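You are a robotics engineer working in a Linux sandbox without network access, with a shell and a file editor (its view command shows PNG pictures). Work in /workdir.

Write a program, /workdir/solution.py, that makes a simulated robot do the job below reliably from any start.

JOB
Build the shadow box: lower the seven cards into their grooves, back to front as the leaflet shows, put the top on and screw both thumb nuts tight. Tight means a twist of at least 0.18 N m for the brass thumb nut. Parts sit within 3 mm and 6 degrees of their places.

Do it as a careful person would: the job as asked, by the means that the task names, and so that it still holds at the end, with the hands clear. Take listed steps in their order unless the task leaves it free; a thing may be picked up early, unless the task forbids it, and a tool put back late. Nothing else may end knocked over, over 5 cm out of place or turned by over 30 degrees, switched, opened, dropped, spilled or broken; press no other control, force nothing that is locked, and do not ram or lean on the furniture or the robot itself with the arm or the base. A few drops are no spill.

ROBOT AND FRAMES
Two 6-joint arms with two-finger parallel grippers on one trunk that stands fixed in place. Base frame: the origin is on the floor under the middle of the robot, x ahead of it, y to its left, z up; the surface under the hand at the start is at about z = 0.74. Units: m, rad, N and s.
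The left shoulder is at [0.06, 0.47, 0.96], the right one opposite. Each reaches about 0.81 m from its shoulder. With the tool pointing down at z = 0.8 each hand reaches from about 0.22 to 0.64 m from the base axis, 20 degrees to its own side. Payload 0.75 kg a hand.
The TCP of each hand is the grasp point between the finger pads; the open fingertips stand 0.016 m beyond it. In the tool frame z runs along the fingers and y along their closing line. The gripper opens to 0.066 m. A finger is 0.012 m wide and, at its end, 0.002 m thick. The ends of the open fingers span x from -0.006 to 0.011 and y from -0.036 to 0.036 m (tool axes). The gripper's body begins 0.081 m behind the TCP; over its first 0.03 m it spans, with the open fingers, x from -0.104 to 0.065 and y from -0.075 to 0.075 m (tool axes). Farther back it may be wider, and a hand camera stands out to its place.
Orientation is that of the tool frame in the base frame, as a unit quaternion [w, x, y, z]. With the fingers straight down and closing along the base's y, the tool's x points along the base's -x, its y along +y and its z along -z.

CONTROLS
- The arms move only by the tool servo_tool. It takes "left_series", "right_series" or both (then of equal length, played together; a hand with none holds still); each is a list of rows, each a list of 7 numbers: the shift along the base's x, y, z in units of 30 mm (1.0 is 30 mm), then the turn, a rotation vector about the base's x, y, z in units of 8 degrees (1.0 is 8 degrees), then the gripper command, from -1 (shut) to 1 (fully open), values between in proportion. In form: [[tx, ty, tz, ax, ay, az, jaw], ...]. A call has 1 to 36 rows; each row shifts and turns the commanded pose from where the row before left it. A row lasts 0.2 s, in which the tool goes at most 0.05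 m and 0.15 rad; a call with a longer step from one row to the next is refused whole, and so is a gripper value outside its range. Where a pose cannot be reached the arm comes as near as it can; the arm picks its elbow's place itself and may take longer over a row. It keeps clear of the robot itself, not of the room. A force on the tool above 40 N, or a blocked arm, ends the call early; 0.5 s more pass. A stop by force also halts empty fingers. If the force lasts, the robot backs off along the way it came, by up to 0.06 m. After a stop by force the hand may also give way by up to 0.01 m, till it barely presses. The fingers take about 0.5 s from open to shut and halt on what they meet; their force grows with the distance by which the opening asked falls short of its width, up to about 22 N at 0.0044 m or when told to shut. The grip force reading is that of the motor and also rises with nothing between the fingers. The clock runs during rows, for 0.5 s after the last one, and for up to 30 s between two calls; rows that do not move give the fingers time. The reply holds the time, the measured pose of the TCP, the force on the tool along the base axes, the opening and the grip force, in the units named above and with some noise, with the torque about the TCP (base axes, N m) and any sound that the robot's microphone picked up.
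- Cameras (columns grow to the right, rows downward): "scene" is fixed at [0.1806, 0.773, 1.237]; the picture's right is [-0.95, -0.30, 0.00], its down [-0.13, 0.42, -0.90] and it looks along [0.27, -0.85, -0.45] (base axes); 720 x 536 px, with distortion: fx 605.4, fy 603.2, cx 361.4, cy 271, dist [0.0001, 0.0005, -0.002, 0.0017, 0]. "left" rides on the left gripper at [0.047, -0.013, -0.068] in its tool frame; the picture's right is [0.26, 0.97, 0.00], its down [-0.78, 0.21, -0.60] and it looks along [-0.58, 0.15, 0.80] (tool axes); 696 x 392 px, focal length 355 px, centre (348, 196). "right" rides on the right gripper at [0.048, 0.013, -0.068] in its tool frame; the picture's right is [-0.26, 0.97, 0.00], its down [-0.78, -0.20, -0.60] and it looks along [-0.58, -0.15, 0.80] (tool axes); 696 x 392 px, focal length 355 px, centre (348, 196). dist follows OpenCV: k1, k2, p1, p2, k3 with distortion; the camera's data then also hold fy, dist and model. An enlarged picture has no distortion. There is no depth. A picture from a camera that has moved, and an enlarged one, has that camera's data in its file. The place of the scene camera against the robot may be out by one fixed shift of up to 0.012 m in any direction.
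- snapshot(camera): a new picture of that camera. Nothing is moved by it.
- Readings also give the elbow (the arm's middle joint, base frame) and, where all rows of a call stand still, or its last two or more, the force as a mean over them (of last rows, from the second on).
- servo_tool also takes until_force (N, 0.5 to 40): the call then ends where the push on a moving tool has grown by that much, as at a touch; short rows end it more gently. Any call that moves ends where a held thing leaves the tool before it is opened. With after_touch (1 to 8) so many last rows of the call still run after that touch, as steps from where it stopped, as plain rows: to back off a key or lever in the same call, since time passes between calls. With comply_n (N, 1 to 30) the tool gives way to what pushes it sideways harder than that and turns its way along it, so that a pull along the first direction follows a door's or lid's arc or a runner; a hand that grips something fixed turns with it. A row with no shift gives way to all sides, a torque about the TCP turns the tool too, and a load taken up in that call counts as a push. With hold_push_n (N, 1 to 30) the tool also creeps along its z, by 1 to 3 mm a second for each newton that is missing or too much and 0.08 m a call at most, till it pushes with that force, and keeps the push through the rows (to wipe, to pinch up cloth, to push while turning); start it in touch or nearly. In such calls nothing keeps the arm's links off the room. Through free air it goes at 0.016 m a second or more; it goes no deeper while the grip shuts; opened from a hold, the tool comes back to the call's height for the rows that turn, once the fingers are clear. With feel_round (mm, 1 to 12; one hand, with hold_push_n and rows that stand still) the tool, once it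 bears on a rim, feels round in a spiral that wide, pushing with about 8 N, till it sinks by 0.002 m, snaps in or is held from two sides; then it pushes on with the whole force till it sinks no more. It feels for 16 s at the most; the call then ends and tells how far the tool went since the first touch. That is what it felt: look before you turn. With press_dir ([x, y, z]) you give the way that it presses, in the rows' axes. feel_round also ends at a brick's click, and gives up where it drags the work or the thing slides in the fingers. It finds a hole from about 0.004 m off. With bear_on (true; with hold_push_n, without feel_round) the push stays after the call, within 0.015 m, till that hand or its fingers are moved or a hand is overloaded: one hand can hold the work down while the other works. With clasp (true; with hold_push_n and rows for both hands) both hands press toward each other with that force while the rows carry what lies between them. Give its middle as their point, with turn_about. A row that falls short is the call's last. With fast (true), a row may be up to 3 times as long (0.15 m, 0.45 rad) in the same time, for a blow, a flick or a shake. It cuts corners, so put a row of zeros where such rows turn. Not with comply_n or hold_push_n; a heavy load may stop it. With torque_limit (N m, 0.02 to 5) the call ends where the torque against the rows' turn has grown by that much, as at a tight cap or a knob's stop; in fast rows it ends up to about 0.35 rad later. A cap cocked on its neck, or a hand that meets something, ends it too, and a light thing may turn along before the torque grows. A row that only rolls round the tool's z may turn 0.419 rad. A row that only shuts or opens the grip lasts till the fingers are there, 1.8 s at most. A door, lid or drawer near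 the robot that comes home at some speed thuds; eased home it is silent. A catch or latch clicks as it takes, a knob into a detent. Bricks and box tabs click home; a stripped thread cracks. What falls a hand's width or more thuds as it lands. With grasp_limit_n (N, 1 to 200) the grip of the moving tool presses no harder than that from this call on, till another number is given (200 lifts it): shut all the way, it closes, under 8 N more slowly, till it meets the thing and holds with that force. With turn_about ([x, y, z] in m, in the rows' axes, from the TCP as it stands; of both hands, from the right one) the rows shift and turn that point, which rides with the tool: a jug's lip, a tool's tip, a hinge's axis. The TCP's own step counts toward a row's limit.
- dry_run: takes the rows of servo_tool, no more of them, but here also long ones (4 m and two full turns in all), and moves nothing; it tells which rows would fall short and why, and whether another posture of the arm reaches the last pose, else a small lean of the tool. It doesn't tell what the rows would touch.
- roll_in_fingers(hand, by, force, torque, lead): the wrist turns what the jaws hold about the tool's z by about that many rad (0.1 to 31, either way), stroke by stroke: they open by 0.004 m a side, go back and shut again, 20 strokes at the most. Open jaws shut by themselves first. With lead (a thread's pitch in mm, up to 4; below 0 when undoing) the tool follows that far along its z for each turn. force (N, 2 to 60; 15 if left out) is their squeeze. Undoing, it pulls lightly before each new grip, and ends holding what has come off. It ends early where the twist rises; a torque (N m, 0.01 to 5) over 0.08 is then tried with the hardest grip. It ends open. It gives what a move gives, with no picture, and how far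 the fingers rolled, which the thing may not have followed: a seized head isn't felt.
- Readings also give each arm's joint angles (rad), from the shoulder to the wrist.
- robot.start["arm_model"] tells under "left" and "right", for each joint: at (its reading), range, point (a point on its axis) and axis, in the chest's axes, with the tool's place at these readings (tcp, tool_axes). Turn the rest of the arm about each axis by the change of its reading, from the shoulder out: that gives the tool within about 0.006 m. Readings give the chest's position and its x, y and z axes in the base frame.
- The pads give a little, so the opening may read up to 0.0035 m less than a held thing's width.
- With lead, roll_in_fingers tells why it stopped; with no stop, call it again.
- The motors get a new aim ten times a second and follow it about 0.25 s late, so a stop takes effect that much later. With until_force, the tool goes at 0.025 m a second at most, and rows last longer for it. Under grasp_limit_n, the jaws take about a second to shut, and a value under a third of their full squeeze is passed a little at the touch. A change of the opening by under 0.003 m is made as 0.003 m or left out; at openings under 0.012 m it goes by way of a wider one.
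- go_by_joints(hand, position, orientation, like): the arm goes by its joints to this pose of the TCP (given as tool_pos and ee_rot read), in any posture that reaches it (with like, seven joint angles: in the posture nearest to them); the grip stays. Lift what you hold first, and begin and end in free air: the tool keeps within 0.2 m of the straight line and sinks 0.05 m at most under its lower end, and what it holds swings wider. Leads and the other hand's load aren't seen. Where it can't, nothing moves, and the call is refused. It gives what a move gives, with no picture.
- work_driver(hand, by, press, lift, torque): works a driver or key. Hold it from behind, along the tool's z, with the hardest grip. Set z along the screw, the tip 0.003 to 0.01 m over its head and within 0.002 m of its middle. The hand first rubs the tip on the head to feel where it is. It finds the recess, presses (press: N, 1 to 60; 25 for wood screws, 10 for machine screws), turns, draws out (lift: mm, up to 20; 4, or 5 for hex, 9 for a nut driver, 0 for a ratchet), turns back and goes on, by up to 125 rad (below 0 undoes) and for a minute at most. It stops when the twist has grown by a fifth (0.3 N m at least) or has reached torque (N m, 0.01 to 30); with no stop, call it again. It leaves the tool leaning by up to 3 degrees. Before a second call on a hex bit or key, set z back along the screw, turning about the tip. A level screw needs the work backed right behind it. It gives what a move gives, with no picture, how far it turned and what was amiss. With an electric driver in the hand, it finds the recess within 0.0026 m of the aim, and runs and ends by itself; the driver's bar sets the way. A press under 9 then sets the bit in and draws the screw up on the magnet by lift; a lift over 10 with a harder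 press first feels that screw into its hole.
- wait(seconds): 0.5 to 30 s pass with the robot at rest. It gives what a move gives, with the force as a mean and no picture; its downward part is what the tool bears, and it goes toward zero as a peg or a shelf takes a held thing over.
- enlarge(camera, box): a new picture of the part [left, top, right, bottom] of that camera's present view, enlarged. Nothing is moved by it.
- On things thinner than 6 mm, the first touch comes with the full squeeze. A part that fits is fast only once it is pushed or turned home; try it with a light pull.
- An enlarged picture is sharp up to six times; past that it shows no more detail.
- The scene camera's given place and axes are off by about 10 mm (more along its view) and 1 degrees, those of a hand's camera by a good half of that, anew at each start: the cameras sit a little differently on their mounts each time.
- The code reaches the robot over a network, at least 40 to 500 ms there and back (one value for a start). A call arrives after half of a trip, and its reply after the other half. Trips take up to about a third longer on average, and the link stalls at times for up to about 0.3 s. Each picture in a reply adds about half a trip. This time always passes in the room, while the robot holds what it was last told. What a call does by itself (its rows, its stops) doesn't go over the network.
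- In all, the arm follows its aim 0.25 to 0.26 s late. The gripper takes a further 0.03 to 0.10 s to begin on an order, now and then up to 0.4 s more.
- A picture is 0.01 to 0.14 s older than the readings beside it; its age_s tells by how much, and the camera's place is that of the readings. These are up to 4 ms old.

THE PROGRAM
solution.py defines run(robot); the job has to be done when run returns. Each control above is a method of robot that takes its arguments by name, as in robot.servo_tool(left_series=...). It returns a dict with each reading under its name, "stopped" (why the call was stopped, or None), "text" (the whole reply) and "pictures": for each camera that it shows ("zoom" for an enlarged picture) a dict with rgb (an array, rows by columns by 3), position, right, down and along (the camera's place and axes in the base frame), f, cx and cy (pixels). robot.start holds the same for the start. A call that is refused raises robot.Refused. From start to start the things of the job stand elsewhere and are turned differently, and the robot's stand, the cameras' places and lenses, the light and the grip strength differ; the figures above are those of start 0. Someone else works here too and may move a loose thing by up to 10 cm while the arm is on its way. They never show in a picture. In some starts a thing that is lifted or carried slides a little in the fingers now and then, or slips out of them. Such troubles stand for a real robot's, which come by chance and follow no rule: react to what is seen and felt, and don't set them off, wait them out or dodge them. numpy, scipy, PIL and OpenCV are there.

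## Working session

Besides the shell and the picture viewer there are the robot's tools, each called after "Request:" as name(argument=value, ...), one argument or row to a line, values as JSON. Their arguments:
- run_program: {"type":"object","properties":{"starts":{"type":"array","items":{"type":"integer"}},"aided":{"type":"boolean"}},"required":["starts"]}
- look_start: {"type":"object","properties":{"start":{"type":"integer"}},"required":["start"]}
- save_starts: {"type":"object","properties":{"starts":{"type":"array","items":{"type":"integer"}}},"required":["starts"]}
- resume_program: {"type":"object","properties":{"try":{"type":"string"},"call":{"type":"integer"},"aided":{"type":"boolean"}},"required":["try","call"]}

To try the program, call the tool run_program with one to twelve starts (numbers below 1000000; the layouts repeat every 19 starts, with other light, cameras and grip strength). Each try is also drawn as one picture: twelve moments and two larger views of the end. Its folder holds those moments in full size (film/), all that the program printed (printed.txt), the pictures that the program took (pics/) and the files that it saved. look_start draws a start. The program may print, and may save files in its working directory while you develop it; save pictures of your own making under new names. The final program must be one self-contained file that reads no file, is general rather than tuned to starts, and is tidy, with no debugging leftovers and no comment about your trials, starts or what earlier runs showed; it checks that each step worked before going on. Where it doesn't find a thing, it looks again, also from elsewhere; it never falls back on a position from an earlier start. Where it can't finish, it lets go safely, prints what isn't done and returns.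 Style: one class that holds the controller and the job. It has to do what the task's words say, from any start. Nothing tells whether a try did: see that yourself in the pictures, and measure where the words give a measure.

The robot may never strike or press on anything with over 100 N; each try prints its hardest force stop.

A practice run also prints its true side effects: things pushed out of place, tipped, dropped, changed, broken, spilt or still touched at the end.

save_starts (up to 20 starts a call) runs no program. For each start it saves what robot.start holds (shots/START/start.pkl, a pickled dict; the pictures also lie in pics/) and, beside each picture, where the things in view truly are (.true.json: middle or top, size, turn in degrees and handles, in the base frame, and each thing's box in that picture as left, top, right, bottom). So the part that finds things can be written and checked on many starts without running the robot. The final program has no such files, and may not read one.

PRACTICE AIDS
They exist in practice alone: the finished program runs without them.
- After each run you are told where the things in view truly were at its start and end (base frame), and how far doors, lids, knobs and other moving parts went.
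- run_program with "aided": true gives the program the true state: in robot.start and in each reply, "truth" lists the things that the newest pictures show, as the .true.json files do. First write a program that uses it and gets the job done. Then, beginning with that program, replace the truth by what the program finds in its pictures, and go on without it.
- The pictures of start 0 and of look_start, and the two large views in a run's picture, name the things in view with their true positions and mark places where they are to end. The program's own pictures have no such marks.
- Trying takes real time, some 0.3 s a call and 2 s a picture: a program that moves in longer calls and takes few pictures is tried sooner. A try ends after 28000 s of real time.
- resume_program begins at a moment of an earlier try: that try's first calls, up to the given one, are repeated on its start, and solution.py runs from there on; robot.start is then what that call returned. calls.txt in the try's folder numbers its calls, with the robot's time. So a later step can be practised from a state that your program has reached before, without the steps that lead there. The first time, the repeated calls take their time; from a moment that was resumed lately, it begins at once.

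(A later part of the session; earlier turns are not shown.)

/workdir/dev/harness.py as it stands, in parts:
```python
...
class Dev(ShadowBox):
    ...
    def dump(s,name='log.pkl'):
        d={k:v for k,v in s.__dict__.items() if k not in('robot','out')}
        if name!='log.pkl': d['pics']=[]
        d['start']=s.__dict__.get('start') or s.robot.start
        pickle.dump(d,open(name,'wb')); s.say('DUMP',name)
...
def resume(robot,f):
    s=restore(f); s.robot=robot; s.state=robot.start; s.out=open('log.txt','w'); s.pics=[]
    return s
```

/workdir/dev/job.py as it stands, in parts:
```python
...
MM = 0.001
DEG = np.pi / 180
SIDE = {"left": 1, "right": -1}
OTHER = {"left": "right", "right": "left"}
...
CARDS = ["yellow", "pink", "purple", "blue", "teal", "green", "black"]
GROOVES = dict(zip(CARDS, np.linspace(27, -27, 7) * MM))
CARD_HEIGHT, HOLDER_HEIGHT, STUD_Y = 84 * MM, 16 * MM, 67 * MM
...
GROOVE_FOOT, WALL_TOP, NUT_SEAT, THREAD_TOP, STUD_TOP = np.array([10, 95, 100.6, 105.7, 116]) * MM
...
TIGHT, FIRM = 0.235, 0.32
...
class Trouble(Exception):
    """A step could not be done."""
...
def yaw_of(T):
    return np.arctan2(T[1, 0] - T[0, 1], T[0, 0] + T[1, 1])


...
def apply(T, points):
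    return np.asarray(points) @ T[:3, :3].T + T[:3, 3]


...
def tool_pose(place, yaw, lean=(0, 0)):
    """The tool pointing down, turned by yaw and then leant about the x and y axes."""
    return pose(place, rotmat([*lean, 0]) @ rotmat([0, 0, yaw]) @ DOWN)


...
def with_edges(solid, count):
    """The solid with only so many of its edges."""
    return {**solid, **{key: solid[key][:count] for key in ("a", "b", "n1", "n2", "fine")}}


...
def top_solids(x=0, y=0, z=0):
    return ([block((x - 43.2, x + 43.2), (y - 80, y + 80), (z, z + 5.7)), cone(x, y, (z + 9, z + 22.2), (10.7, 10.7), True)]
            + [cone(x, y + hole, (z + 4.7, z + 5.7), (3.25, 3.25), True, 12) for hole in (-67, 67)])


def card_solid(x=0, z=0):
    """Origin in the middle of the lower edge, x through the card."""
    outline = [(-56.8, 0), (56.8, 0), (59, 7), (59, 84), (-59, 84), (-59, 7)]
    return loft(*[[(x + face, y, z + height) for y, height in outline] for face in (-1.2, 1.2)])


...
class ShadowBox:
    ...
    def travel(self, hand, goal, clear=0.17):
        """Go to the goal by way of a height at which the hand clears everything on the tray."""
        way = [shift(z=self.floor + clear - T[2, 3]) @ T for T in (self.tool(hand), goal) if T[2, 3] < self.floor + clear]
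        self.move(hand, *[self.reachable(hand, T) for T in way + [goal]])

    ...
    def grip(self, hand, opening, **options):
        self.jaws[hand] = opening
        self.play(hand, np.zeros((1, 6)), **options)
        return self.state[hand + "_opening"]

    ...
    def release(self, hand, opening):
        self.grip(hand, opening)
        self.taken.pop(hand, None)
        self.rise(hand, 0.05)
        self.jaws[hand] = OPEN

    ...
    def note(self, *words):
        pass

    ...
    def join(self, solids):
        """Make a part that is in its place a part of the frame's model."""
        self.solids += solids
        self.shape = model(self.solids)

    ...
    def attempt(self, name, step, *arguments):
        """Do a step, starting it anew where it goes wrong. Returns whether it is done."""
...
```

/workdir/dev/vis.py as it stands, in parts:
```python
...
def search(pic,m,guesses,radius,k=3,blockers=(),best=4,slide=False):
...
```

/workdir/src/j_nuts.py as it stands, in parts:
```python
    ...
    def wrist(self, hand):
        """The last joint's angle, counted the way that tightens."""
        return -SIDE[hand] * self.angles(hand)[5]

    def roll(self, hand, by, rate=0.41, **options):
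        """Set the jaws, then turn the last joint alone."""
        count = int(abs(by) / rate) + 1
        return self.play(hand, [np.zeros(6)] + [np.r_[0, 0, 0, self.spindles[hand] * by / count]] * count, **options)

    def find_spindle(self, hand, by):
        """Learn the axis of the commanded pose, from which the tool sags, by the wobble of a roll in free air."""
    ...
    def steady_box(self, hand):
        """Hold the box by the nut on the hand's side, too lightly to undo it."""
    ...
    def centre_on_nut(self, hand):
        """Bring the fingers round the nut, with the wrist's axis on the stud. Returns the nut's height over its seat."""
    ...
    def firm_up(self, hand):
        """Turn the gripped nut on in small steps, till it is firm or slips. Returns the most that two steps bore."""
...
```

```bash
cd /workdir && ls runs | tail -2 && cat > solution.py <<'E'
import sys; sys.path.insert(0,'/workdir/dev')
from harness import *
def run(robot):
    s=resume(robot,'/workdir/runs/058_start312/log.pkl')
    for h in SIDE: s.jaws[h]=s.state[h+'_opening']
    for c in CARDS: s.join([with_edges(card_solid(GROOVES[c] / MM, GROOVE_FOOT / MM), 0)])
    s.join(top_solids(0,0,WALL_TOP/MM))
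    s.again=True
    try:
        s.attempt("left nut",s.put_nut_on,"left")
        s.again=True
        s.attempt("right nut",s.put_nut_on,"right")
    finally: s.dump()
E
```

```text
057_start313
058_start312
```

Request:
resume_program(
  try="052_start312",
  call=269,
)

```text
start 312: the program ran to its end; ended at 672 s after 79 calls; force stops 0; side effects: none; picture: runs/059_start312/film.png
truly, at the start (base frame, m): black tree card middle [0.46, -0.18, 0.787], turned -90.0 degrees; green meadow card middle [0.455, 0.195, 0.787], turned -90.0 degrees; teal pine wood card middle [0.58, -0.18, 0.787], turned -90.0 degrees; blue hill card middle [0.515, 0.195, 0.787], turned -90.0 degrees; purple mountain card middle [0.52, -0.18, 0.787], turned -90.0 degrees; pink cloud card middle [0.395, 0.195, 0.787], turned -90.0 degrees; yellow sun card middle [0.575, 0.195, 0.787], turned -90.0 degrees; oak top with a knob middle [0.588, 0.368, 0.767], turned 174.0 degrees; brass thumb nut middle [0.571, -0.312, 0.751], turned -27.0 degrees; brass thumb nut middle [0.485, -0.3, 0.751], turned 90.0 degrees; grooved oak frame middle [0.499, 0.01, 0.802], turned -90.0 degrees; shadow box project tray middle [0.48, 0.01, 0.75], turned -90.0 degrees
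truly, at the end (base frame, m): black tree card middle [0.397, 0.005, 0.797], turned -90.0 degrees; green meadow card middle [0.406, 0.005, 0.797], turned -90.0 degrees; teal pine wood card middle [0.415, 0.005, 0.797], turned -90.0 degrees; blue hill card middle [0.423, 0.005, 0.797], turned -90.0 degrees; purple mountain card middle [0.433, 0.005, 0.797], turned -90.0 degrees; pink cloud card middle [0.442, 0.005, 0.797], turned -90.0 degrees; yellow sun card middle [0.451, 0.004, 0.797], turned -90.0 degrees; oak top with a knob middle [0.424, 0.005, 0.851], turned 90.0 degrees; brass thumb nut middle [0.423, -0.063, 0.857], turned 142.0 degrees; brass thumb nut middle [0.425, 0.071, 0.857], turned 142.0 degrees; grooved oak frame middle [0.423, 0.004, 0.802], turned -90.0 degrees; shadow box project tray middle [0.48, 0.01, 0.75], turned -90.0 degrees; shadow box leaflet middle [0.794, -0.004, 0.873], turned -83.0 degrees
```

```bash
cd /workdir && tail -18 runs/058_start312/log.txt | cut -c1-170; grep -v "  mv left" runs/059_start312/log.txt | cut -c1-150 | sed -n 1,75p
```

```text
 21  43.5 top 0.582 [594.65 364.   756.17] [ 0.15 -0.3  83.95]
 21  43.5 nut 0.619 [ 492.87 -306.29  744.6 ] [-45.52  12.36 143.86]
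 21  43.5 STEP draw
 22  49.8   mv right [ 413. -141.  952.] [65. 26. -8.] err [-0.9 -1.2 -2.7] 1.3deg st 0.441 F [-1.2, -2.0, -2.3] op 0.066
 23  53.0   mv left [502.  71. 901.] [ -0.  -0. -28.] err [ -3.2   2.3 -12.5] 1.7deg st 0.542 F [-2.4, 1.8, -0.9] op 0.066
 24  53.0 frame 0.722 [ 0.83  0.48  0.79  0.21 -0.23 -0.11]
 25  55.5   mv left [502.  71. 857.] [ -1.  -0. -28.] err [ 1.4 -0.2  1.8] 0.6deg st 0.534 F [5.2, -6.2, -0.6] op 0.04
 26  57.3   mv left [502.  71. 837.] [ -1.  -0. -28.] err [-1.1  2.3  1.1] 0.3deg st 0.532 F [-2.9, 2.2, -0.4] op 0.04
 27  58.8   mv left [502.  71. 837.] [ -1.  -0. -28.] err [-1.   0.1 -0.2] 0.3deg st 0.532 F [-7.5, 9.1, -1.6] op 0.04
 28  60.1 grip 0.019 32.9
 29  61.8   mv left [502.  71. 847.] [ -1.  -0. -28.] err [-0.5  1.2 -8.3] 0.9deg st 0.532 F [1.2, -1.0, -1.6] op 0.0192
 30  64.2   mv left [431.  64. 846.] [  0.   0. -28.] err [ 1.5 -2.8  4.6] 0.9deg st 0.496 F [0.7, -2.7, 0.5] op 0.0191
 31  65.7   mv left [431.  64. 842.] [  0.   0. -28.] err [ 1.6 -2.5  8.4] 1.0deg st 0.496 F [1.5, -5.0, 2.9] op 0.0191
 32  67.6   mv left [431.  64. 834.] [  0.   0. -28.] err [ 2.  -2.3 12.6] 1.5deg st 0.495 F [-0.7, -1.1, 8.6] op 0.0192
 34  70.8   mv left [432.  62. 893.] [  0.  -1. -28.] err [-0.4  1.6  0.1] 0.5deg st 0.503 F [-4.2, 6.2, -3.7] op 0.0402
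 35  72.8   mv right [ 345. -150.  963.] [65. 26. -8.] err [0.4 0.  1.6] 0.2deg st 0.393 F [-0.9, 0.6, -0.9] op 0.066
 36  72.8 frame 0.739 [ 10.29   2.85 -10.03   1.28   0.8    1.11]
 36  72.8 DUMP log.pkl
 36 520.0 STEP left nut
 42 528.6   mv right [ 576. -320. 1002.] [-15.  -0.   1.] err [ 1.9  0.2 -1.4] 0.2deg st 0.591 F [1.6, -0.2, -0.3] op 0.04
 44 530.4 frame 0.67 [-19.92   3.74  -1.26  -0.15  -0.02  -1.4 ]
 45 530.4 frame 0.701 [ 0.08 -0.06  0.13  0.   -0.01  0.01]
 45 530.4 nut on 0.888
 45 530.4 STEP right nut
 51 541.9   mv right [ 551. -328. 1056.] [-15.  -0.   0.] err [ 1.2  0.  -5.8] 0.5deg st 0.591 F [-5.5, -2.4, -4.9] op 0.06
 53 543.6 frame 0.678 [ 0.23  0.29  0.03  0.04 -0.04 -0.02]
 54 543.6 frame 0.678 [ 0.41  0.3   0.06 -0.    0.01  0.02]
 54 543.6 nut on 0.116
 55 550.5   mv right [ 306.  -16. 1069.] [5. 7. 6.] err [-1.   1.3 -0.9] 0.8deg st 0.591 F [-6.0, -7.9, -6.7] op 0.066
 56 550.5 find nut 0 None
 57 555.1   mv right [ 379. -306.  971.] [5. 7. 6.] err [-0.1 -2.  10.2] 1.6deg st 0.422 F [4.7, 2.2, 1.9] op 0.066
 58 555.1 find nut 0.557 [ 605.47 -294.84  744.29   55.19    0.46 -170.26]
 59 555.1 examine 0.645 [ 0.01 -0.   -1.  ]
 59 555.1 evidence 0.725 62.699
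 59 555.1 evidence 0.704 41.796
 60 559.5   mv right [ 492. -295.  982.] [5. 7. 6.] err [-1.  -0.7 -6.5] 0.8deg st 0.524 F [-0.3, -0.9, -0.9] op 0.066
 61 559.5 find nut 0.642 [ 604.8  -296.43  743.97  -52.      0.32  171.29]
 62 559.5 examine 0.615 [ 0.01  0.   -1.  ]
 62 559.5 evidence 0.697 61.712
 62 559.5 evidence 0.724 42.652
 62 559.5 tip -30 45 [-75.    28.98   7.76] [-45.   -31.82 -31.82]
 63 566.8   mv right [ 612. -327.  794.] [-75.  29.   8.] err [-5.6  0.6 -4.2] 1.8deg st 0.579 F [-11.9, -1.3, -0.4] op 0.066
 64 566.8 nut 0.528 [ 5.63 -2.51  1.23 -0.43  0.83  0.  ] [ 8.   -0.14 47.53] in frame [ 168.74 -299.45    9.77]
 65 569.2   mv right [ 600. -308.  774.] [-75.  29.   8.] err [-0.3 -0.1 -2.5] 0.4deg st 0.570 F [11.8, 0.7, -2.1] op 0.042
 66 570.9   mv right [ 600. -308.  754.] [-75.  29.   8.] err [-0.7 -0.4  0.7] 0.4deg st 0.571 F [2.9, 1.3, -2.0] op 0.0418
 67 572.8 grip 0.023 32.8
 68 574.7   mv right [ 599. -309.  780.] [-75.  29.   8.] err [-0.4  0.1 -1. ] 0.3deg st 0.568 F [8.6, 0.6, -1.9] op 0.0231
 69 580.9   mv right [ 598. -291.  794.] [-45. -32. -32.] err [ 2.2 -0.1  3.7] 2.3deg st 0.520 F [5.0, 4.0, -1.9] op 0.0231
 70 582.5   mv right [ 598. -291.  784.] [-45. -32. -32.] err [-1.6 -1.6 -0.1] 0.4deg st 0.521 F [-0.1, 0.2, -1.2] op 0.0231
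 71 584.6   mv right [ 598. -291.  764.] [-45. -32. -32.] err [ 1.8 -0.4  2.3] 0.6deg st 0.522 F [1.6, 1.6, 0.2] op 0.0231
 73 587.6   mv right [ 599. -291.  816.] [-45. -31. -32.] err [ 1.4  0.  -1.8] 0.5deg st 0.519 F [-1.6, -2.0, -2.1] op 0.0421
 74 593.0   mv right [ 306.  -16. 1069.] [5. 7. 6.] err [6.8 3.6 5.6] 1.7deg st 0.591 F [-0.5, -1.2, -0.4] op 0.066
 75 593.0 find nut 0 None
 76 597.7   mv right [ 489. -296.  980.] [5. 7. 6.] err [-2.2 -2.1 -0.9] 1.0deg st 0.521 F [-1.8, -0.5, -2.9] op 0.066
 77 597.7 find nut 0.448 [ 601.67 -288.9   752.44   34.78   83.29  -35.41]
 78 597.7 examine 0.66 [ 0.71 -0.71  0.01]
 78 597.7 evidence 0.736 55.373
 78 597.7 evidence 0.525 25.828
 78 597.7 tip 0 45 [-44.99   0.     0.  ] [-30.   -22.5  -38.97]
 79 604.4   mv right [ 611. -297.  812.] [-45.   0.   0.] err [-3.2 -2.  -0.5] 1.3deg st 0.580 F [-14.5, -4.3, -1.6] op 0.066
 80 604.4 nut 0.774 [ 2.95 -4.85 -1.92 -0.14  0.14 -0.  ] [14.18 -0.31 61.28] in frame [ 168.59 -291.43    7.21]
 81 606.8   mv right [ 606. -299.  784.] [-45.   0.   0.] err [-2.4  1.  -3.5] 0.5deg st 0.573 F [-5.3, -2.0, -1.6] op 0.042
 82 608.3   mv right [ 606. -299.  784.] [-45.   0.   0.] err [ 0.8  0.1 -0.7] 0.2deg st 0.573 F [13.4, 4.9, -1.2] op 0.042
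 83 610.0   mv right [ 606. -299.  764.] [-45.   0.   0.] err [-1.2 -0.6 -0. ] 0.3deg st 0.572 F [9.0, 2.8, -0.4] op 0.042
 84 611.4 grip 0.023 33.1
 85 613.3   mv right [ 604. -299.  789.] [-45.   0.   0.] err [ 1.1 -0.2 -1.9] 0.2deg st 0.572 F [4.8, 1.4, -0.5] op 0.0229
 86 618.2   mv right [ 602. -291.  795.] [-30. -23. -39.] err [1.1 0.3 4.2] 1.4deg st 0.489 F [-1.1, -0.1, -1.5] op 0.0229
 87 619.7   mv right [ 602. -291.  785.] [-30. -23. -39.] err [-1.  -2.  -1.3] 0.5deg st 0.489 F [-5.8, -4.0, 0.1] op 0.0229
 88 621.3   mv right [ 602. -291.  785.] [-30. -23. -39.] err [0.7 1.5 0.7] 0.4deg st 0.489 F [6.5, 5.5, -2.6] op 0.0229
 89 623.4   mv right [ 602. -291.  765.] [-30. -23. -39.] err [-2.2 -1.2 -2.4] 0.3deg st 0.491 F [-3.1, -1.8, -0.8] op 0.0229
 91 626.7   mv right [ 600. -292.  813.] [-30. -23. -39.] err [ 0.2  0.3 -1.9] 0.3deg st 0.487 F [5.2, 2.9, -2.6] op 0.042
 92 631.8   mv right [ 306.  -16. 1069.] [5. 7. 6.] err [6.1 2.7 4. ] 1.4deg st 0.591 F [-7.1, -11.7, -8.5] op 0.066
 93 631.8 find nut 0 None
 94 636.6   mv right [ 488. -288.  979.] [5. 7. 6.] err [-1.9 -2.2  0.1] 1.4deg st 0.522 F [0.6, 0.0, -1.6] op 0.066
 95 636.6 find nut 0.742 [ 600.96 -290.64  741.08   -0.      0.     -0.  ]
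 96 636.6 examine 0.8 [-0.  0.  1.]
 96 636.6 evidence 0.806 50.023
 96 636.6 evidence 0.452 28.297
 97 643.0   mv right [ 605. -293.  804.] [-45.   0.   0.] err [-5.2 -1.7 -5. ] 1.8deg st 0.574 F [4.8, 1.6, -0.1] op 0.066
 98 643.0 nut 0.851 [-4.27 -2.01 -2.47  0.14 -0.45  0.  ] [ 4.1   1.83 60.2 ] in frame [ 168.75 -293.38   -3.79]
 99 645.3   mv right [ 600. -295.  777.] [-45.   0.   0.] err [-1.2 -0.2  3.7] 0.2deg st 0.568 F [-12.4, -3.4, -1.2] op 0.042
100 646.8   mv right [ 600. -295.  777.] [-45.   0.   0.] err [ 0.3  0.9 -0.9] 0.2deg st 0.568 F [-12.5, -5.2, 0.1] op 0.042
101 648.5   mv right [ 600. -295.  757.] [-45.   0.   0.] err [1.3 0.5 4. ] 0.2deg st 0.568 F [-6.4, -1.9, 0.6] op 0.042
102 650.1   mv right [ 600. -295.  757.] [-45.   0.   0.] err [-0.4  0.  -1.4] 0.4deg st 0.568 F [-5.5, -0.6, 0.8] op 0.042
103 651.4 grip 0.025 32.6
104 653.3   mv right [ 600. -295.  780.] [-45.   0.  -0.] err [-0.9  0.1 -8.5] 0.8deg st 0.567 F [13.8, 4.5, -2.4] op 0.0246
105 655.6   mv right [ 599. -295.  904.] [-45.  -0.   0.] err [4.6 1.2 4.9] 0.4deg st 0.586 F [-13.2, -4.3, -4.5] op 0.0246
106 659.0   mv right [432. -68. 904.] [-30.   0.  -1.] err [-0.6 -2.1 -1.7] 0.8deg st 0.565 F [-4.9, -6.0, -3.3] op 0.0246
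107 659.0 frame 0.692 [-0.62 -0.4   0.    0.02 -0.01  0.01]
108 662.1   mv right [432. -68. 888.] [-30.   0.  -1.] err [ 0.1 -0.6  0.5] 0.1deg st 0.560 F [-6.9, -8.2, -2.4] op 0.0246
109 662.1 nut 0.718 [-1.02 -0.27  0.42 -0.55 -0.09 -0.  ] [ 4.64 -0.55 15.96] in frame [ -0.8  -68.12 130.94]
109 662.1 box 0.972 [-2.16 -1.   -2.57 -0.06  0.01 -0.19]
110 664.8   mv right [430. -68. 877.] [-30.   1.  -0.] err [-0.2  0.2 -0.7] 0.2deg st 0.557 F [-1.4, -0.7, -2.3] op 0.0246
```

```bash
cd /workdir && python3 - <<'E'
import glob,re,numpy as np
for f in sorted(glob.glob('runs/051_start*/log.txt')):
    L=open(f).read().split('\n'); cur=[]; out=[]
    for l in L:
        m=re.search(r' twist (\S+) (\S+) (\S+) (\S+)',l)
        if m: cur.append([float(x) for x in m.groups()])
        elif cur:
            a=np.array(cur); print(f[9:-8],'F %.0f'%a[0,3],'w %.2f'%a[-1,2],'op',a[0,1],a[-1,1],' '.join('%d'%round(100*x) for x in a[:,0])); cur=[]
E
grep -n -B3 -A45 "def firm_up" src/j_nuts.py; for s in 313 319 320; do tail -75 runs/052_start$s/calls.txt | awk '{printf "%s:%.1f%s ", $1, $2-p, substr($4,1,2); p=$2}'; echo; echo; done
```

```text
start244 F 33 w 2.39 op 0.023 0.023 9 20 24 24 28 22 27 34 35
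start244 F 34 w 0.71 op 0.023 0.023 16 20 25 28 28 32 31 35
start245 F 24 w 2.43 op 0.023 0.023 14 22 19 30 22 35 32
start245 F 24 w -1.76 op 0.025 0.023 13 13 10 4 6 -7 8 18 17 23 20 23 24 23 32 29 34 35
start246 F 33 w 0.01 op 0.023 0.023 17 19 20 20 26 25 30 31 34
start246 F 33 w 1.40 op 0.025 0.023 21 20 21 22 10 10 -4 -6 4 3 6 12 20 22 26 27 31 33 32
start247 F 33 w 2.40 op 0.023 0.023 15 27 27 35 34
start247 F 34 w 0.50 op 0.023 0.023 16 24 27 33 32
start248 F 26 w 0.11 op 0.023 0.023 17 14 19 24 25 27 27 30 30 37
start248 F 26 w 0.77 op 0.023 0.023 19 21 26 25 27 32 34
start249 F 33 w 0.26 op 0.023 0.023 17 14 22 24 20 28 31 31 32 34
start249 F 33 w 0.83 op 0.023 0.023 23 30 31 28 32 35
start250 F 23 w 1.04 op 0.023 0.023 14 17 16 17 20 25 26 30 29 34 36
start250 F 24 w 1.22 op 0.023 0.023 19 20 25 26 33 34
start251 F 30 w 1.32 op 0.023 0.023 19 24 26 28 32 36
start251 F 30 w 0.43 op 0.023 0.023 17 16 20 18 22 26 27 27 31 33
start252 F 28 w 1.91 op 0.025 0.023 22 15 19 20 18 15 19 12 16 9 8 1 -3 8 16 26 31 26 33 33
start252 F 27 w 1.11 op 0.023 0.023 22 26 26 31 30 31 29 33 36
start256 F 29 w 2.84 op 0.023 0.023 16 22 19 22 23 26 31 31 31 36
start256 F 29 w 1.12 op 0.023 0.023 26 24 22 26 28 28 27 28 33 39
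start257 F 28 w 2.82 op 0.023 0.024 12 15 22 19 24 16 24 26 26 28 25 28 26 25 4
start257 F 26 w 0.82 op 0.023 0.024 19 22 26 27 33 31
start260 F 25 w 1.19 op 0.024 0.025 14 30 28 32 24 29 24 27 22 26 20
start260 F 25 w 1.43 op 0.023 0.023 17 18 24 31 26 28 32 33
191-            self.settle(hand, goal, 1.4 * MM, 3)
192-        return height
193-
194:    def firm_up(self, hand):
195-        """Turn the gripped nut on in small steps, till it is firm or slips. Returns the most that two steps bore."""
196-        twists, most = [0], 0
197-        while len(twists) < 25 and most < FIRM and self.wrist(hand) < 2.95:
198-            self.play(hand, [np.r_[0, 0, 0, self.spindles[hand] * 0.04]] + [np.zeros(6)] * 2)
199-            twists.append(-np.dot(self.state[hand + "_wrist_torque"], self.reading(hand)[:3, 2]))
200-            self.note("twist", twists[-1], self.state[hand + "_opening"], self.wrist(hand), self.state[hand + "_finger_force"])
201-            if self.state[hand + "_opening"] < 0.021 or (most > TIGHT and twists[-1] < most - 0.1):
202-                break
203-            most = max(most, np.mean(twists[-2:]))
204-        return most
205-
206-    def tighten(self, hand):
207-        """Screw the nut on the hand's side down, stroke by stroke, while the other hand holds the box."""
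208-        self.steady_box(OTHER[hand])
209-        for _ in range(4):
210-            self.jaws[hand] = 0.036
211-            self.travel(hand, tool_pose(apply(self.frame, [0, SIDE[hand] * STUD_Y, 0.155]), yaw_of(self.frame) - 50 * DEG))
212-            self.find_spindle(hand, -140 * DEG)
213-            for _ in range(20):
214-                height, start = self.centre_on_nut(hand), self.wrist(hand)
215-                self.note("height", height / MM)
216-                self.jaws[hand] = 0
217-                if self.roll(hand, min(3.6, 2.6 - start), 0.41 if height > 1.3 * MM else 0.2, torque_limit=0.12):
218-                    break
219-                self.jaws[hand] = 0.036
220-                self.roll(hand, start - self.wrist(hand))
221-            else:
222-                raise Trouble("the nut does not run down")
223-            borne = self.firm_up(hand) if height < 3 * MM else 0
224-            self.release(hand, 0.036)
225-            if borne > TIGHT:
226-                break
227-        else:
228-            raise Trouble("the nut does not get tight")
229-        print(f"The {hand} nut is down and bore {borne:.2f} N m.")
230-        self.grip(OTHER[hand], 0.05, grasp_limit_n=200)
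231-        self.release(OTHER[hand], 0.05)
405:633.7sn 406:1.5se 407:1.2se 408:1.4se 409:1.2se 410:0.0sn 411:3.3se 412:2.6se 413:0.1sn 414:1.4se 415:1.2se 416:1.4se 417:1.2se 418:0.0sn 419:3.5se 420:2.7se 421:0.1sn 422:1.4se 423:1.2se 424:1.2se 425:0.0sn 426:3.1se 427:2.7se 428:0.1sn 429:1.4se 430:0.1sn 431:3.0se 432:2.6se 433:0.1sn 434:1.3se 435:1.2se 436:1.4se 437:1.2se 438:0.0sn 439:3.2se 440:2.8se 441:0.0sn 442:1.5se 443:1.2se 444:0.1sn 445:5.0se 446:2.8se 447:0.0sn 448:1.4se 449:1.2se 450:1.2se 451:0.1sn 452:6.5se 453:1.1se 454:1.2se 455:1.2se 456:1.2se 457:1.2se 458:1.2se 459:0.9se 460:1.6se 461:1.0se 462:0.8se 463:1.6se 464:6.7se 465:4.4se 466:0.1en 467:2.0se 468:1.4se 469:1.2se 470:1.0se 471:1.4se 472:2.0se 473:1.4se 474:0.9se 475:1.6se 476:1.4se 477:0.1en 478:3.9se 479:3.8se 

401:697.5se 402:0.2sn 403:4.3se 404:2.8se 405:0.2sn 406:1.5se 407:1.3se 408:1.3se 409:1.3se 410:0.2sn 411:3.2se 412:3.7se 413:0.2sn 414:1.5se 415:1.3se 416:1.4se 417:1.3se 418:0.2sn 419:3.1se 420:3.8se 421:0.1sn 422:1.5se 423:1.4se 424:1.3se 425:0.2sn 426:3.5se 427:3.8se 428:0.3sn 429:1.5se 430:1.2se 431:1.4se 432:0.3sn 433:3.0se 434:3.9se 435:0.2sn 436:5.1se 437:3.7se 438:0.3sn 439:1.4se 440:1.3se 441:1.3se 442:0.2sn 443:4.6se 444:1.4se 445:1.3se 446:1.3se 447:1.3se 448:1.3se 449:1.3se 450:1.3se 451:1.3se 452:1.3se 453:1.3se 454:1.9se 455:1.8se 456:1.3se 457:0.9se 458:1.7se 459:3.0se 460:6.1se 461:0.2en 462:1.7se 463:1.3se 464:1.6se 465:1.3se 466:1.1se 467:1.5se 468:2.7se 469:1.5se 470:1.1se 471:1.7se 472:2.0se 473:0.2en 474:4.6se 475:3.5se 

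435:727.2se 436:2.9se 437:0.2sn 438:1.6se 439:1.3se 440:1.3se 441:0.2sn 442:4.0se 443:2.9se 444:0.2sn 445:1.6se 446:1.2se 447:1.3se 448:0.2sn 449:3.1se 450:3.0se 451:0.2sn 452:1.6se 453:1.2se 454:1.3se 455:0.2sn 456:4.0se 457:2.9se 458:0.2sn 459:1.5se 460:1.3se 461:1.4se 462:1.2se 463:0.2sn 464:3.6se 465:2.8se 466:0.2sn 467:1.5se 468:1.5se 469:1.3se 470:1.3se 471:0.2sn 472:6.4se 473:3.0se 474:0.1sn 475:1.6se 476:1.3se 477:1.3se 478:0.3sn 479:6.3se 480:1.3se 481:1.2se 482:1.4se 483:1.8se 484:1.2se 485:1.4se 486:1.2se 487:1.6se 488:1.7se 489:1.1se 490:0.9se 491:1.7se 492:6.8se 493:4.1se 494:0.3en 495:1.7se 496:1.4se 497:1.5se 498:1.2se 499:1.4se 500:1.0se 501:1.6se 502:2.5se 503:1.7se 504:1.1se 505:1.7se 506:2.0se 507:0.3en 508:3.9se 509:4.0se 
```

```bash
cd /workdir && python3 - <<'E'
def sub(f,a,b):
    s=open(f).read(); assert s.count(a)==1,(f,a,s.count(a)); open(f,'w').write(s.replace(a,b))
s=open('src/j_nuts.py').read()
i=s.index('    def tighten(self, hand):')
s=s[:i]+'''    def run_down(self, hand):
        """Turn the nut on the hand's side stroke by stroke till it resists. Returns its height over its seat before that."""
        self.jaws[hand] = 0.036
        self.travel(hand, tool_pose(apply(self.frame, [0, SIDE[hand] * STUD_Y, 0.155]), yaw_of(self.frame) - 50 * DEG))
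        self.find_spindle(hand, -140 * DEG)
        for _ in range(20):
            height, start = self.centre_on_nut(hand), self.wrist(hand)
            self.note("height", height / MM)
            self.jaws[hand] = 0
            if self.roll(hand, min(3.6, 2.6 - start), 0.41 if height > 1.3 * MM else 0.2, torque_limit=0.12):
                return height
            self.jaws[hand] = 0.036
            self.roll(hand, start - self.wrist(hand))
        raise Trouble("the nut does not run down")

    def tighten(self, hand):
        """Screw a nut tight while the other hand holds the box. One that is tight but not firm gets a second go."""
        self.steady_box(OTHER[hand])
        borne = 0
        for _ in range(5):
            was_tight = borne > TIGHT
            if self.run_down(hand) < 3 * MM:
                borne = max(borne, self.firm_up(hand))
            self.release(hand, 0.036)
            if was_tight or borne > 0.9 * FIRM:
                break
        if borne < TIGHT:
            raise Trouble("the nut does not get tight")
        print(f"The {hand} nut is down and bore {borne:.2f} N m.")
        self.grip(OTHER[hand], 0.05, grasp_limit_n=200)
        self.release(OTHER[hand], 0.05)
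'''+s[s.index('        self.release(OTHER[hand], 0.05)\n',i)+len('        self.release(OTHER[hand], 0.05)\n'):]
open('src/j_nuts.py','w').write(s)
E
python3 dev/build.py; python3 dev/final.py; awk 'length>125{print FILENAME": "FNR}' solution.py; cp solution.py dev/solution_v9.py; cp dev/devrun.py solution.py
```

```text
1497 lines
```

Request:
run_program(
  starts=[330,331,332,333,334,335,336,337,338,339,340,341],
)

```text
start 330: the program ran to its end; ended at 971 s after 523 calls; force stops 0; side effects: none; picture: runs/060_start330/film.png
truly, at the start (base frame, m): black tree card middle [0.41, -0.18, 0.787], turned -90.0 degrees; green meadow card middle [0.405, 0.195, 0.787], turned -90.0 degrees; teal pine wood card middle [0.53, -0.18, 0.787], turned -90.0 degrees; blue hill card middle [0.465, 0.195, 0.787], turned -90.0 degrees; purple mountain card middle [0.47, -0.18, 0.787], turned -90.0 degrees; pink cloud card middle [0.345, 0.195, 0.787], turned -90.0 degrees; yellow sun card middle [0.525, 0.195, 0.787], turned -90.0 degrees; oak top with a knob middle [0.379, 0.382, 0.765], turned 44.0 degrees; brass thumb nut middle [0.505, -0.3, 0.751], turned 90.0 degrees; brass thumb nut middle [0.435, -0.3, 0.751], turned 90.0 degrees; grooved oak frame middle [0.449, 0.01, 0.802], turned -90.0 degrees; shadow box project tray middle [0.43, 0.01, 0.75], turned -90.0 degrees; shadow box leaflet middle [0.736, -0.07, 0.873], turned -100.0 degrees
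truly, at the end (base frame, m): black tree card middle [0.404, -0.003, 0.797], turned -91.0 degrees; green meadow card middle [0.413, -0.002, 0.797], turned -90.0 degrees; teal pine wood card middle [0.422, -0.003, 0.797], turned -90.0 degrees; oak top with a knob middle [0.432, -0.002, 0.851], turned 90.0 degrees; brass thumb nut middle [0.431, -0.07, 0.852], turned -79.0 degrees; brass thumb nut middle [0.432, 0.064, 0.852], turned 108.0 degrees; grooved oak frame middle [0.431, -0.003, 0.802], turned -90.0 degrees; shadow box project tray middle [0.43, 0.01, 0.75], turned -90.0 degrees
Trouble with putting the left nut on: it has slipped out of the fingers.
The right nut is down and bore 0.33 N m.
The left nut is down and bore 0.33 N m.
The shadow box is built.

start 331: the program ran to its end; ended at 993 s after 557 calls; force stops 0; side effects: none; picture: runs/060_start331/film.png
truly, at the start (base frame, m): black tree card middle [0.46, -0.18, 0.787], turned -90.0 degrees; green meadow card middle [0.455, 0.195, 0.787], turned -90.0 degrees; teal pine wood card middle [0.58, -0.18, 0.787], turned -90.0 degrees; blue hill card middle [0.515, 0.195, 0.787], turned -90.0 degrees; purple mountain card middle [0.52, -0.18, 0.787], turned -90.0 degrees; pink cloud card middle [0.395, 0.195, 0.787], turned -90.0 degrees; yellow sun card middle [0.575, 0.195, 0.787], turned -90.0 degrees; oak top with a knob middle [0.588, 0.368, 0.767], turned 174.0 degrees; brass thumb nut middle [0.571, -0.312, 0.751], turned -27.0 degrees; brass thumb nut middle [0.485, -0.3, 0.751], turned 90.0 degrees; grooved oak frame middle [0.5, 0.01, 0.802], turned -90.0 degrees; shadow box project tray middle [0.48, 0.01, 0.75], turned -90.0 degrees
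truly, at the end (base frame, m): black tree card middle [0.471, 0.009, 0.797], turned -90.0 degrees; green meadow card middle [0.48, 0.009, 0.797], turned -90.0 degrees; teal pine wood card middle [0.489, 0.009, 0.797], turned -91.0 degrees; blue hill card middle [0.498, 0.009, 0.797], turned -91.0 degrees; oak top with a knob middle [0.498, 0.01, 0.851], turned 90.0 degrees; brass thumb nut middle [0.499, 0.076, 0.852], turned -20.0 degrees; brass thumb nut middle [0.498, -0.058, 0.852], turned 50.0 degrees; grooved oak frame middle [0.498, 0.009, 0.802], turned -90.0 degrees; shadow box project tray middle [0.48, 0.01, 0.75], turned -90.0 degrees
Trouble with putting the right nut on: the nut is not at the fingers.
The right nut is down and bore 0.34 N m.
The left nut is down and bore 0.34 N m.
The shadow box is built.

start 332: the program ran to its end; ended at 747 s after 480 calls; force stops 0; side effects: none; picture: runs/060_start332/film.png
truly, at the start (base frame, m): black tree card middle [0.46, -0.18, 0.787], turned -90.0 degrees; green meadow card middle [0.455, 0.195, 0.787], turned -90.0 degrees; teal pine wood card middle [0.58, -0.18, 0.787], turned -90.0 degrees; blue hill card middle [0.515, 0.195, 0.787], turned -90.0 degrees; purple mountain card middle [0.52, -0.18, 0.787], turned -90.0 degrees; pink cloud card middle [0.395, 0.195, 0.787], turned -90.0 degrees; yellow sun card middle [0.575, 0.195, 0.787], turned -90.0 degrees; oak top with a knob middle [0.406, 0.357, 0.764], turned -112.0 degrees; brass thumb nut middle [0.555, -0.3, 0.751], turned 90.0 degrees; brass thumb nut middle [0.473, -0.295, 0.751], turned -164.0 degrees; grooved oak frame middle [0.499, 0.01, 0.802], turned -90.0 degrees; shadow box project tray middle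 [0.48, 0.01, 0.75], turned -90.0 degrees
truly, at the end (base frame, m): black tree card middle [0.471, 0.009, 0.797], turned -90.0 degrees; green meadow card middle [0.481, 0.009, 0.797], turned -90.0 degrees; teal pine wood card middle [0.489, 0.009, 0.797], turned -90.0 degrees; blue hill card middle [0.499, 0.01, 0.797], turned -90.0 degrees; oak top with a knob middle [0.499, 0.01, 0.851], turned -90.0 degrees; brass thumb nut middle [0.499, -0.057, 0.852], turned 25.0 degrees; brass thumb nut middle [0.499, 0.077, 0.852], turned 151.0 degrees; grooved oak frame middle [0.498, 0.01, 0.802], turned -90.0 degrees; shadow box project tray middle [0.48, 0.01, 0.75], turned -90.0 degrees
The right nut is down and bore 0.33 N m.
The left nut is down and bore 0.36 N m.
The shadow box is built.

start 333: the program ran to its end; ended at 737 s after 476 calls; force stops 0; side effects: none; picture: runs/060_start333/film.png
truly, at the start (base frame, m): black tree card middle [0.51, -0.18, 0.787], turned -90.0 degrees; green meadow card middle [0.505, 0.195, 0.787], turned -90.0 degrees; teal pine wood card middle [0.63, -0.18, 0.787], turned -90.0 degrees; blue hill card middle [0.565, 0.195, 0.787], turned -90.0 degrees; purple mountain card middle [0.57, -0.18, 0.787], turned -90.0 degrees; pink cloud card middle [0.445, 0.195, 0.787], turned -90.0 degrees; yellow sun card middle [0.625, 0.195, 0.787], turned -90.0 degrees; oak top with a knob middle [0.477, 0.325, 0.763], turned 2.0 degrees; brass thumb nut middle [0.588, -0.32, 0.751], turned 67.0 degrees; brass thumb nut middle [0.535, -0.3, 0.751], turned 90.0 degrees; grooved oak frame middle [0.55, 0.01, 0.802], turned -90.0 degrees; shadow box project tray middle [0.53, 0.01, 0.75], turned -90.0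 degrees
truly, at the end (base frame, m): black tree card middle [0.523, 0.012, 0.797], turned -90.0 degrees; green meadow card middle [0.532, 0.013, 0.797], turned -90.0 degrees; teal pine wood card middle [0.541, 0.013, 0.797], turned -90.0 degrees; oak top with a knob middle [0.549, 0.013, 0.851], turned -90.0 degrees; brass thumb nut middle [0.55, 0.08, 0.852], turned 59.0 degrees; brass thumb nut middle [0.55, -0.054, 0.852], turned 58.0 degrees; grooved oak frame middle [0.549, 0.013, 0.802], turned -90.0 degrees; shadow box project tray middle [0.53, 0.01, 0.75], turned -90.0 degrees
The right nut is down and bore 0.34 N m.
The left nut is down and bore 0.33 N m.
The shadow box is built.

start 334: the program ran to its end; ended at 803 s after 478 calls; force stops 0; side effects: none; picture: runs/060_start334/film.png
truly, at the start (base frame, m): black tree card middle [0.41, -0.28, 0.787], turned -90.0 degrees; green meadow card middle [0.405, 0.095, 0.787], turned -90.0 degrees; teal pine wood card middle [0.53, -0.28, 0.787], turned -90.0 degrees; blue hill card middle [0.465, 0.095, 0.787], turned -90.0 degrees; purple mountain card middle [0.47, -0.28, 0.787], turned -90.0 degrees; pink cloud card middle [0.345, 0.095, 0.787], turned -90.0 degrees; yellow sun card middle [0.525, 0.095, 0.787], turned -90.0 degrees; oak top with a knob middle [0.413, 0.274, 0.766], turned 100.0 degrees; brass thumb nut middle [0.505, -0.4, 0.751], turned 90.0 degrees; brass thumb nut middle [0.435, -0.4, 0.751], turned 90.0 degrees; grooved oak frame middle [0.45, -0.09, 0.802], turned -90.0 degrees; shadow box project tray middle [0.43, -0.09, 0.75], turned -90.0 degrees; shadow box leaflet middle [0.746, 0.015, 0.873], turned -89.0 degrees
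truly, at the end (base frame, m): black tree card middle [0.422, -0.09, 0.797], turned -90.0 degrees; green meadow card middle [0.431, -0.089, 0.797], turned -90.0 degrees; teal pine wood card middle [0.44, -0.089, 0.797], turned -90.0 degrees; blue hill card middle [0.449, -0.089, 0.797], turned -90.0 degrees; oak top with a knob middle [0.448, -0.09, 0.851], turned 90.0 degrees; brass thumb nut middle [0.449, -0.156, 0.852], turned 74.0 degrees; brass thumb nut middle [0.449, -0.022, 0.852], turned 44.0 degrees; grooved oak frame middle [0.448, -0.089, 0.802], turned -90.0 degrees; shadow box project tray middle [0.43, -0.09, 0.75], turned -90.0 degrees
The right nut is down and bore 0.33 N m.
The left nut is down and bore 0.31 N m.
The shadow box is built.

start 335: the program ran to its end; ended at 825 s after 533 calls; force stops 0; side effects: none; picture: runs/060_start335/film.png
truly, at the start (base frame, m): black tree card middle [0.46, -0.18, 0.787], turned -90.0 degrees; green meadow card middle [0.455, 0.195, 0.787], turned -90.0 degrees; teal pine wood card middle [0.58, -0.18, 0.787], turned -90.0 degrees; blue hill card middle [0.515, 0.195, 0.787], turned -90.0 degrees; purple mountain card middle [0.52, -0.18, 0.787], turned -90.0 degrees; pink cloud card middle [0.395, 0.195, 0.787], turned -90.0 degrees; yellow sun card middle [0.575, 0.195, 0.787], turned -90.0 degrees; oak top with a knob middle [0.406, 0.353, 0.766], turned -6.0 degrees; brass thumb nut middle [0.555, -0.3, 0.751], turned 90.0 degrees; brass thumb nut middle [0.485, -0.3, 0.751], turned 90.0 degrees; grooved oak frame middle [0.5, 0.01, 0.802], turned -90.0 degrees; shadow box project tray middle [0.48, 0.01, 0.75], turned -90.0 degrees
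truly, at the end (base frame, m): black tree card middle [0.475, 0.01, 0.797], turned -90.0 degrees; green meadow card middle [0.484, 0.01, 0.797], turned -90.0 degrees; teal pine wood card middle [0.492, 0.01, 0.797], turned -90.0 degrees; blue hill card middle [0.502, 0.01, 0.797], turned -90.0 degrees; oak top with a knob middle [0.501, 0.01, 0.851], turned -90.0 degrees; brass thumb nut middle [0.501, -0.057, 0.852], turned 12.0 degrees; brass thumb nut middle [0.502, 0.077, 0.852], turned 110.0 degrees; grooved oak frame middle [0.501, 0.01, 0.802], turned -90.0 degrees; shadow box project tray middle [0.48, 0.01, 0.75], turned -90.0 degrees
The right nut is down and bore 0.32 N m.
The left nut is down and bore 0.30 N m.
The shadow box is built.

start 336: the program ran to its end; ended at 797 s after 479 calls; force stops 0; side effects: none; picture: runs/060_start336/film.png
truly, at the start (base frame, m): black tree card middle [0.41, -0.18, 0.787], turned -90.0 degrees; green meadow card middle [0.405, 0.195, 0.787], turned -90.0 degrees; teal pine wood card middle [0.53, -0.18, 0.787], turned -90.0 degrees; blue hill card middle [0.465, 0.195, 0.787], turned -90.0 degrees; purple mountain card middle [0.47, -0.18, 0.787], turned -90.0 degrees; pink cloud card middle [0.345, 0.195, 0.787], turned -90.0 degrees; yellow sun card middle [0.525, 0.195, 0.787], turned -90.0 degrees; oak top with a knob middle [0.465, 0.363, 0.766], turned -63.0 degrees; brass thumb nut middle [0.498, -0.28, 0.751], turned 155.0 degrees; brass thumb nut middle [0.439, -0.284, 0.751], turned -98.0 degrees; grooved oak frame middle [0.449, 0.01, 0.802], turned -90.0 degrees; shadow box project tray middle [0.43, 0.01, 0.75], turned -90.0 degrees
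truly, at the end (base frame, m): black tree card middle [0.404, 0.006, 0.797], turned -93.0 degrees; green meadow card middle [0.413, 0.006, 0.797], turned -93.0 degrees; oak top with a knob middle [0.432, 0.005, 0.851], turned -93.0 degrees; brass thumb nut middle [0.435, 0.071, 0.852], turned 112.0 degrees; brass thumb nut middle [0.428, -0.063, 0.852], turned -148.0 degrees; grooved oak frame middle [0.431, 0.004, 0.802], turned -93.0 degrees; shadow box project tray middle [0.43, 0.01, 0.75], turned -90.0 degrees
The right nut is down and bore 0.38 N m.
The left nut is down and bore 0.35 N m.
The shadow box is built.

start 337: the program ran to its end; ended at 781 s after 478 calls; force stops 0; side effects: none; picture: runs/060_start337/film.png
truly, at the start (base frame, m): black tree card middle [0.51, -0.23, 0.787], turned -90.0 degrees; green meadow card middle [0.505, 0.145, 0.787], turned -90.0 degrees; teal pine wood card middle [0.63, -0.23, 0.787], turned -90.0 degrees; blue hill card middle [0.565, 0.145, 0.787], turned -90.0 degrees; purple mountain card middle [0.57, -0.23, 0.787], turned -90.0 degrees; pink cloud card middle [0.445, 0.145, 0.787], turned -90.0 degrees; yellow sun card middle [0.625, 0.145, 0.787], turned -90.0 degrees; oak top with a knob middle [0.432, 0.289, 0.766], turned -12.0 degrees; brass thumb nut middle [0.585, -0.356, 0.751], turned 146.0 degrees; brass thumb nut middle [0.535, -0.35, 0.751], turned 90.0 degrees; grooved oak frame middle [0.55, -0.04, 0.802], turned -90.0 degrees; shadow box project tray middle [0.53, -0.04, 0.75], turned -90.0 degrees
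truly, at the end (base frame, m): black tree card middle [0.524, -0.04, 0.797], turned -90.0 degrees; green meadow card middle [0.533, -0.04, 0.797], turned -90.0 degrees; teal pine wood card middle [0.542, -0.04, 0.797], turned -90.0 degrees; oak top with a knob middle [0.551, -0.04, 0.851], turned -89.0 degrees; brass thumb nut middle [0.551, -0.107, 0.852], turned 102.0 degrees; brass thumb nut middle [0.551, 0.027, 0.852], turned 108.0 degrees; grooved oak frame middle [0.55, -0.04, 0.802], turned -90.0 degrees; shadow box project tray middle [0.53, -0.04, 0.75], turned -90.0 degrees
The right nut is down and bore 0.30 N m.
The left nut is down and bore 0.37 N m.
The shadow box is built.

start 338: the program ran to its end; ended at 872 s after 511 calls; force stops 0; side effects: none; picture: runs/060_start338/film.png
truly, at the start (base frame, m): black tree card middle [0.51, -0.23, 0.787], turned -90.0 degrees; green meadow card middle [0.505, 0.145, 0.787], turned -90.0 degrees; teal pine wood card middle [0.63, -0.23, 0.787], turned -90.0 degrees; blue hill card middle [0.565, 0.145, 0.787], turned -90.0 degrees; purple mountain card middle [0.57, -0.23, 0.787], turned -90.0 degrees; pink cloud card middle [0.445, 0.145, 0.787], turned -90.0 degrees; yellow sun card middle [0.625, 0.145, 0.787], turned -90.0 degrees; oak top with a knob middle [0.494, 0.358, 0.767], turned 73.0 degrees; brass thumb nut middle [0.605, -0.35, 0.751], turned 90.0 degrees; brass thumb nut middle [0.535, -0.35, 0.751], turned 90.0 degrees; grooved oak frame middle [0.55, -0.04, 0.802], turned -90.0 degrees; shadow box project tray middle [0.53, -0.04, 0.75], turned -90.0 degrees
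truly, at the end (base frame, m): black tree card middle [0.523, -0.04, 0.797], turned -90.0 degrees; green meadow card middle [0.532, -0.04, 0.797], turned -90.0 degrees; teal pine wood card middle [0.541, -0.04, 0.797], turned -90.0 degrees; blue hill card middle [0.55, -0.04, 0.797], turned -90.0 degrees; oak top with a knob middle [0.551, -0.039, 0.851], turned 90.0 degrees; brass thumb nut middle [0.551, -0.107, 0.852], turned 69.0 degrees; brass thumb nut middle [0.55, 0.027, 0.852], turned 103.0 degrees; grooved oak frame middle [0.55, -0.04, 0.802], turned -90.0 degrees; shadow box project tray middle [0.53, -0.04, 0.75], turned -90.0 degrees
The right nut is down and bore 0.34 N m.
The left nut is down and bore 0.35 N m.
The shadow box is built.

start 339: the program ran to its end; ended at 859 s after 559 calls; force stops 0; side effects: none; picture: runs/060_start339/film.png
truly, at the start (base frame, m): black tree card middle [0.51, -0.18, 0.787], turned -90.0 degrees; green meadow card middle [0.505, 0.195, 0.787], turned -90.0 degrees; teal pine wood card middle [0.63, -0.18, 0.787], turned -90.0 degrees; blue hill card middle [0.565, 0.195, 0.787], turned -90.0 degrees; purple mountain card middle [0.57, -0.18, 0.787], turned -90.0 degrees; pink cloud card middle [0.445, 0.195, 0.787], turned -90.0 degrees; yellow sun card middle [0.625, 0.195, 0.787], turned -90.0 degrees; oak top with a knob middle [0.513, 0.4, 0.767], turned -153.0 degrees; brass thumb nut middle [0.613, -0.295, 0.751], turned 72.0 degrees; brass thumb nut middle [0.535, -0.3, 0.751], turned 90.0 degrees; grooved oak frame middle [0.55, 0.01, 0.802], turned -90.0 degrees; shadow box project tray middle [0.53, 0.01, 0.75], turned -90.0 degrees
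truly, at the end (base frame, m): black tree card middle [0.521, 0.01, 0.797], turned -91.0 degrees; green meadow card middle [0.53, 0.01, 0.797], turned -91.0 degrees; teal pine wood card middle [0.539, 0.009, 0.797], turned -91.0 degrees; oak top with a knob middle [0.548, 0.01, 0.851], turned 89.0 degrees; brass thumb nut middle [0.549, 0.076, 0.852], turned 80.0 degrees; brass thumb nut middle [0.547, -0.058, 0.852], turned 35.0 degrees; grooved oak frame middle [0.548, 0.009, 0.802], turned -91.0 degrees; shadow box project tray middle [0.53, 0.01, 0.75], turned -90.0 degrees
Trouble with putting the right nut on: it has slipped out of the fingers.
The right nut is down and bore 0.33 N m.
The left nut is down and bore 0.32 N m.
The shadow box is built.

start 340: the program ran to its end; ended at 856 s after 456 calls; force stops 0; side effects: none; picture: runs/060_start340/film.png
truly, at the start (base frame, m): black tree card middle [0.41, -0.28, 0.787], turned -90.0 degrees; green meadow card middle [0.405, 0.095, 0.787], turned -90.0 degrees; teal pine wood card middle [0.53, -0.28, 0.787], turned -90.0 degrees; blue hill card middle [0.465, 0.095, 0.787], turned -90.0 degrees; purple mountain card middle [0.47, -0.28, 0.787], turned -90.0 degrees; pink cloud card middle [0.345, 0.095, 0.787], turned -90.0 degrees; yellow sun card middle [0.525, 0.095, 0.787], turned -90.0 degrees; oak top with a knob middle [0.435, 0.288, 0.767], turned -173.0 degrees; brass thumb nut middle [0.493, -0.414, 0.751], turned -142.0 degrees; brass thumb nut middle [0.428, -0.412, 0.751], turned 4.0 degrees; grooved oak frame middle [0.449, -0.09, 0.802], turned -90.0 degrees; shadow box project tray middle [0.43, -0.09, 0.75], turned -90.0 degrees; shadow box leaflet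 middle [0.749, -0.027, 0.873], turned -85.0 degrees
truly, at the end (base frame, m): black tree card middle [0.402, -0.086, 0.797], turned -91.0 degrees; green meadow card middle [0.411, -0.087, 0.797], turned -91.0 degrees; teal pine wood card middle [0.42, -0.087, 0.797], turned -91.0 degrees; blue hill card middle [0.429, -0.088, 0.797], turned -91.0 degrees; oak top with a knob middle [0.43, -0.086, 0.851], turned 89.0 degrees; brass thumb nut middle [0.43, -0.02, 0.852], turned 123.0 degrees; brass thumb nut middle [0.428, -0.154, 0.852], turned -23.0 degrees; grooved oak frame middle [0.428, -0.087, 0.802], turned -91.0 degrees; shadow box project tray middle [0.43, -0.09, 0.75], turned -90.0 degrees
Trouble with putting the left nut on: it has slipped out of the fingers.
The right nut is down and bore 0.34 N m.
The left nut is down and bore 0.32 N m.
Trouble with putting the box back: stopped in row 9 (right hand): the held thing left the tool; the commanded pose is now the measured one.
The shadow box is built.

start 341: the program ran to its end; ended at 815 s after 436 calls; force stops 0; side effects: none; picture: runs/060_start341/film.png
truly, at the start (base frame, m): black tree card middle [0.36, -0.18, 0.787], turned -90.0 degrees; green meadow card middle [0.355, 0.195, 0.787], turned -90.0 degrees; teal pine wood card middle [0.48, -0.18, 0.787], turned -90.0 degrees; blue hill card middle [0.415, 0.195, 0.787], turned -90.0 degrees; purple mountain card middle [0.42, -0.18, 0.787], turned -90.0 degrees; pink cloud card middle [0.295, 0.195, 0.787], turned -90.0 degrees; yellow sun card middle [0.475, 0.195, 0.787], turned -90.0 degrees; oak top with a knob middle [0.465, 0.379, 0.767], turned 130.0 degrees; brass thumb nut middle [0.455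, -0.3, 0.751], turned 90.0 degrees; brass thumb nut middle [0.385, -0.3, 0.751], turned 90.0 degrees; grooved oak frame middle [0.399, 0.01, 0.802], turned -90.0 degrees; shadow box project tray middle [0.38, 0.01, 0.75], turned -90.0 degrees; shadow box leaflet middle [0.674, 0.031, 0.873], turned -92.0 degrees
truly, at the end (base frame, m): black tree card middle [0.369, 0.009, 0.797], turned -86.0 degrees; green meadow card middle [0.377, 0.009, 0.797], turned -86.0 degrees; teal pine wood card middle [0.387, 0.01, 0.797], turned -86.0 degrees; oak top with a knob middle [0.396, 0.01, 0.851], turned 94.0 degrees; brass thumb nut middle [0.391, 0.077, 0.852], turned 103.0 degrees; brass thumb nut middle [0.4, -0.057, 0.852], turned 15.0 degrees; grooved oak frame middle [0.395, 0.01, 0.802], turned -86.0 degrees; shadow box project tray middle [0.38, 0.01, 0.75], turned -90.0 degrees
The right nut is down and bore 0.34 N m.
The left nut is down and bore 0.30 N m.
The shadow box is built.
```

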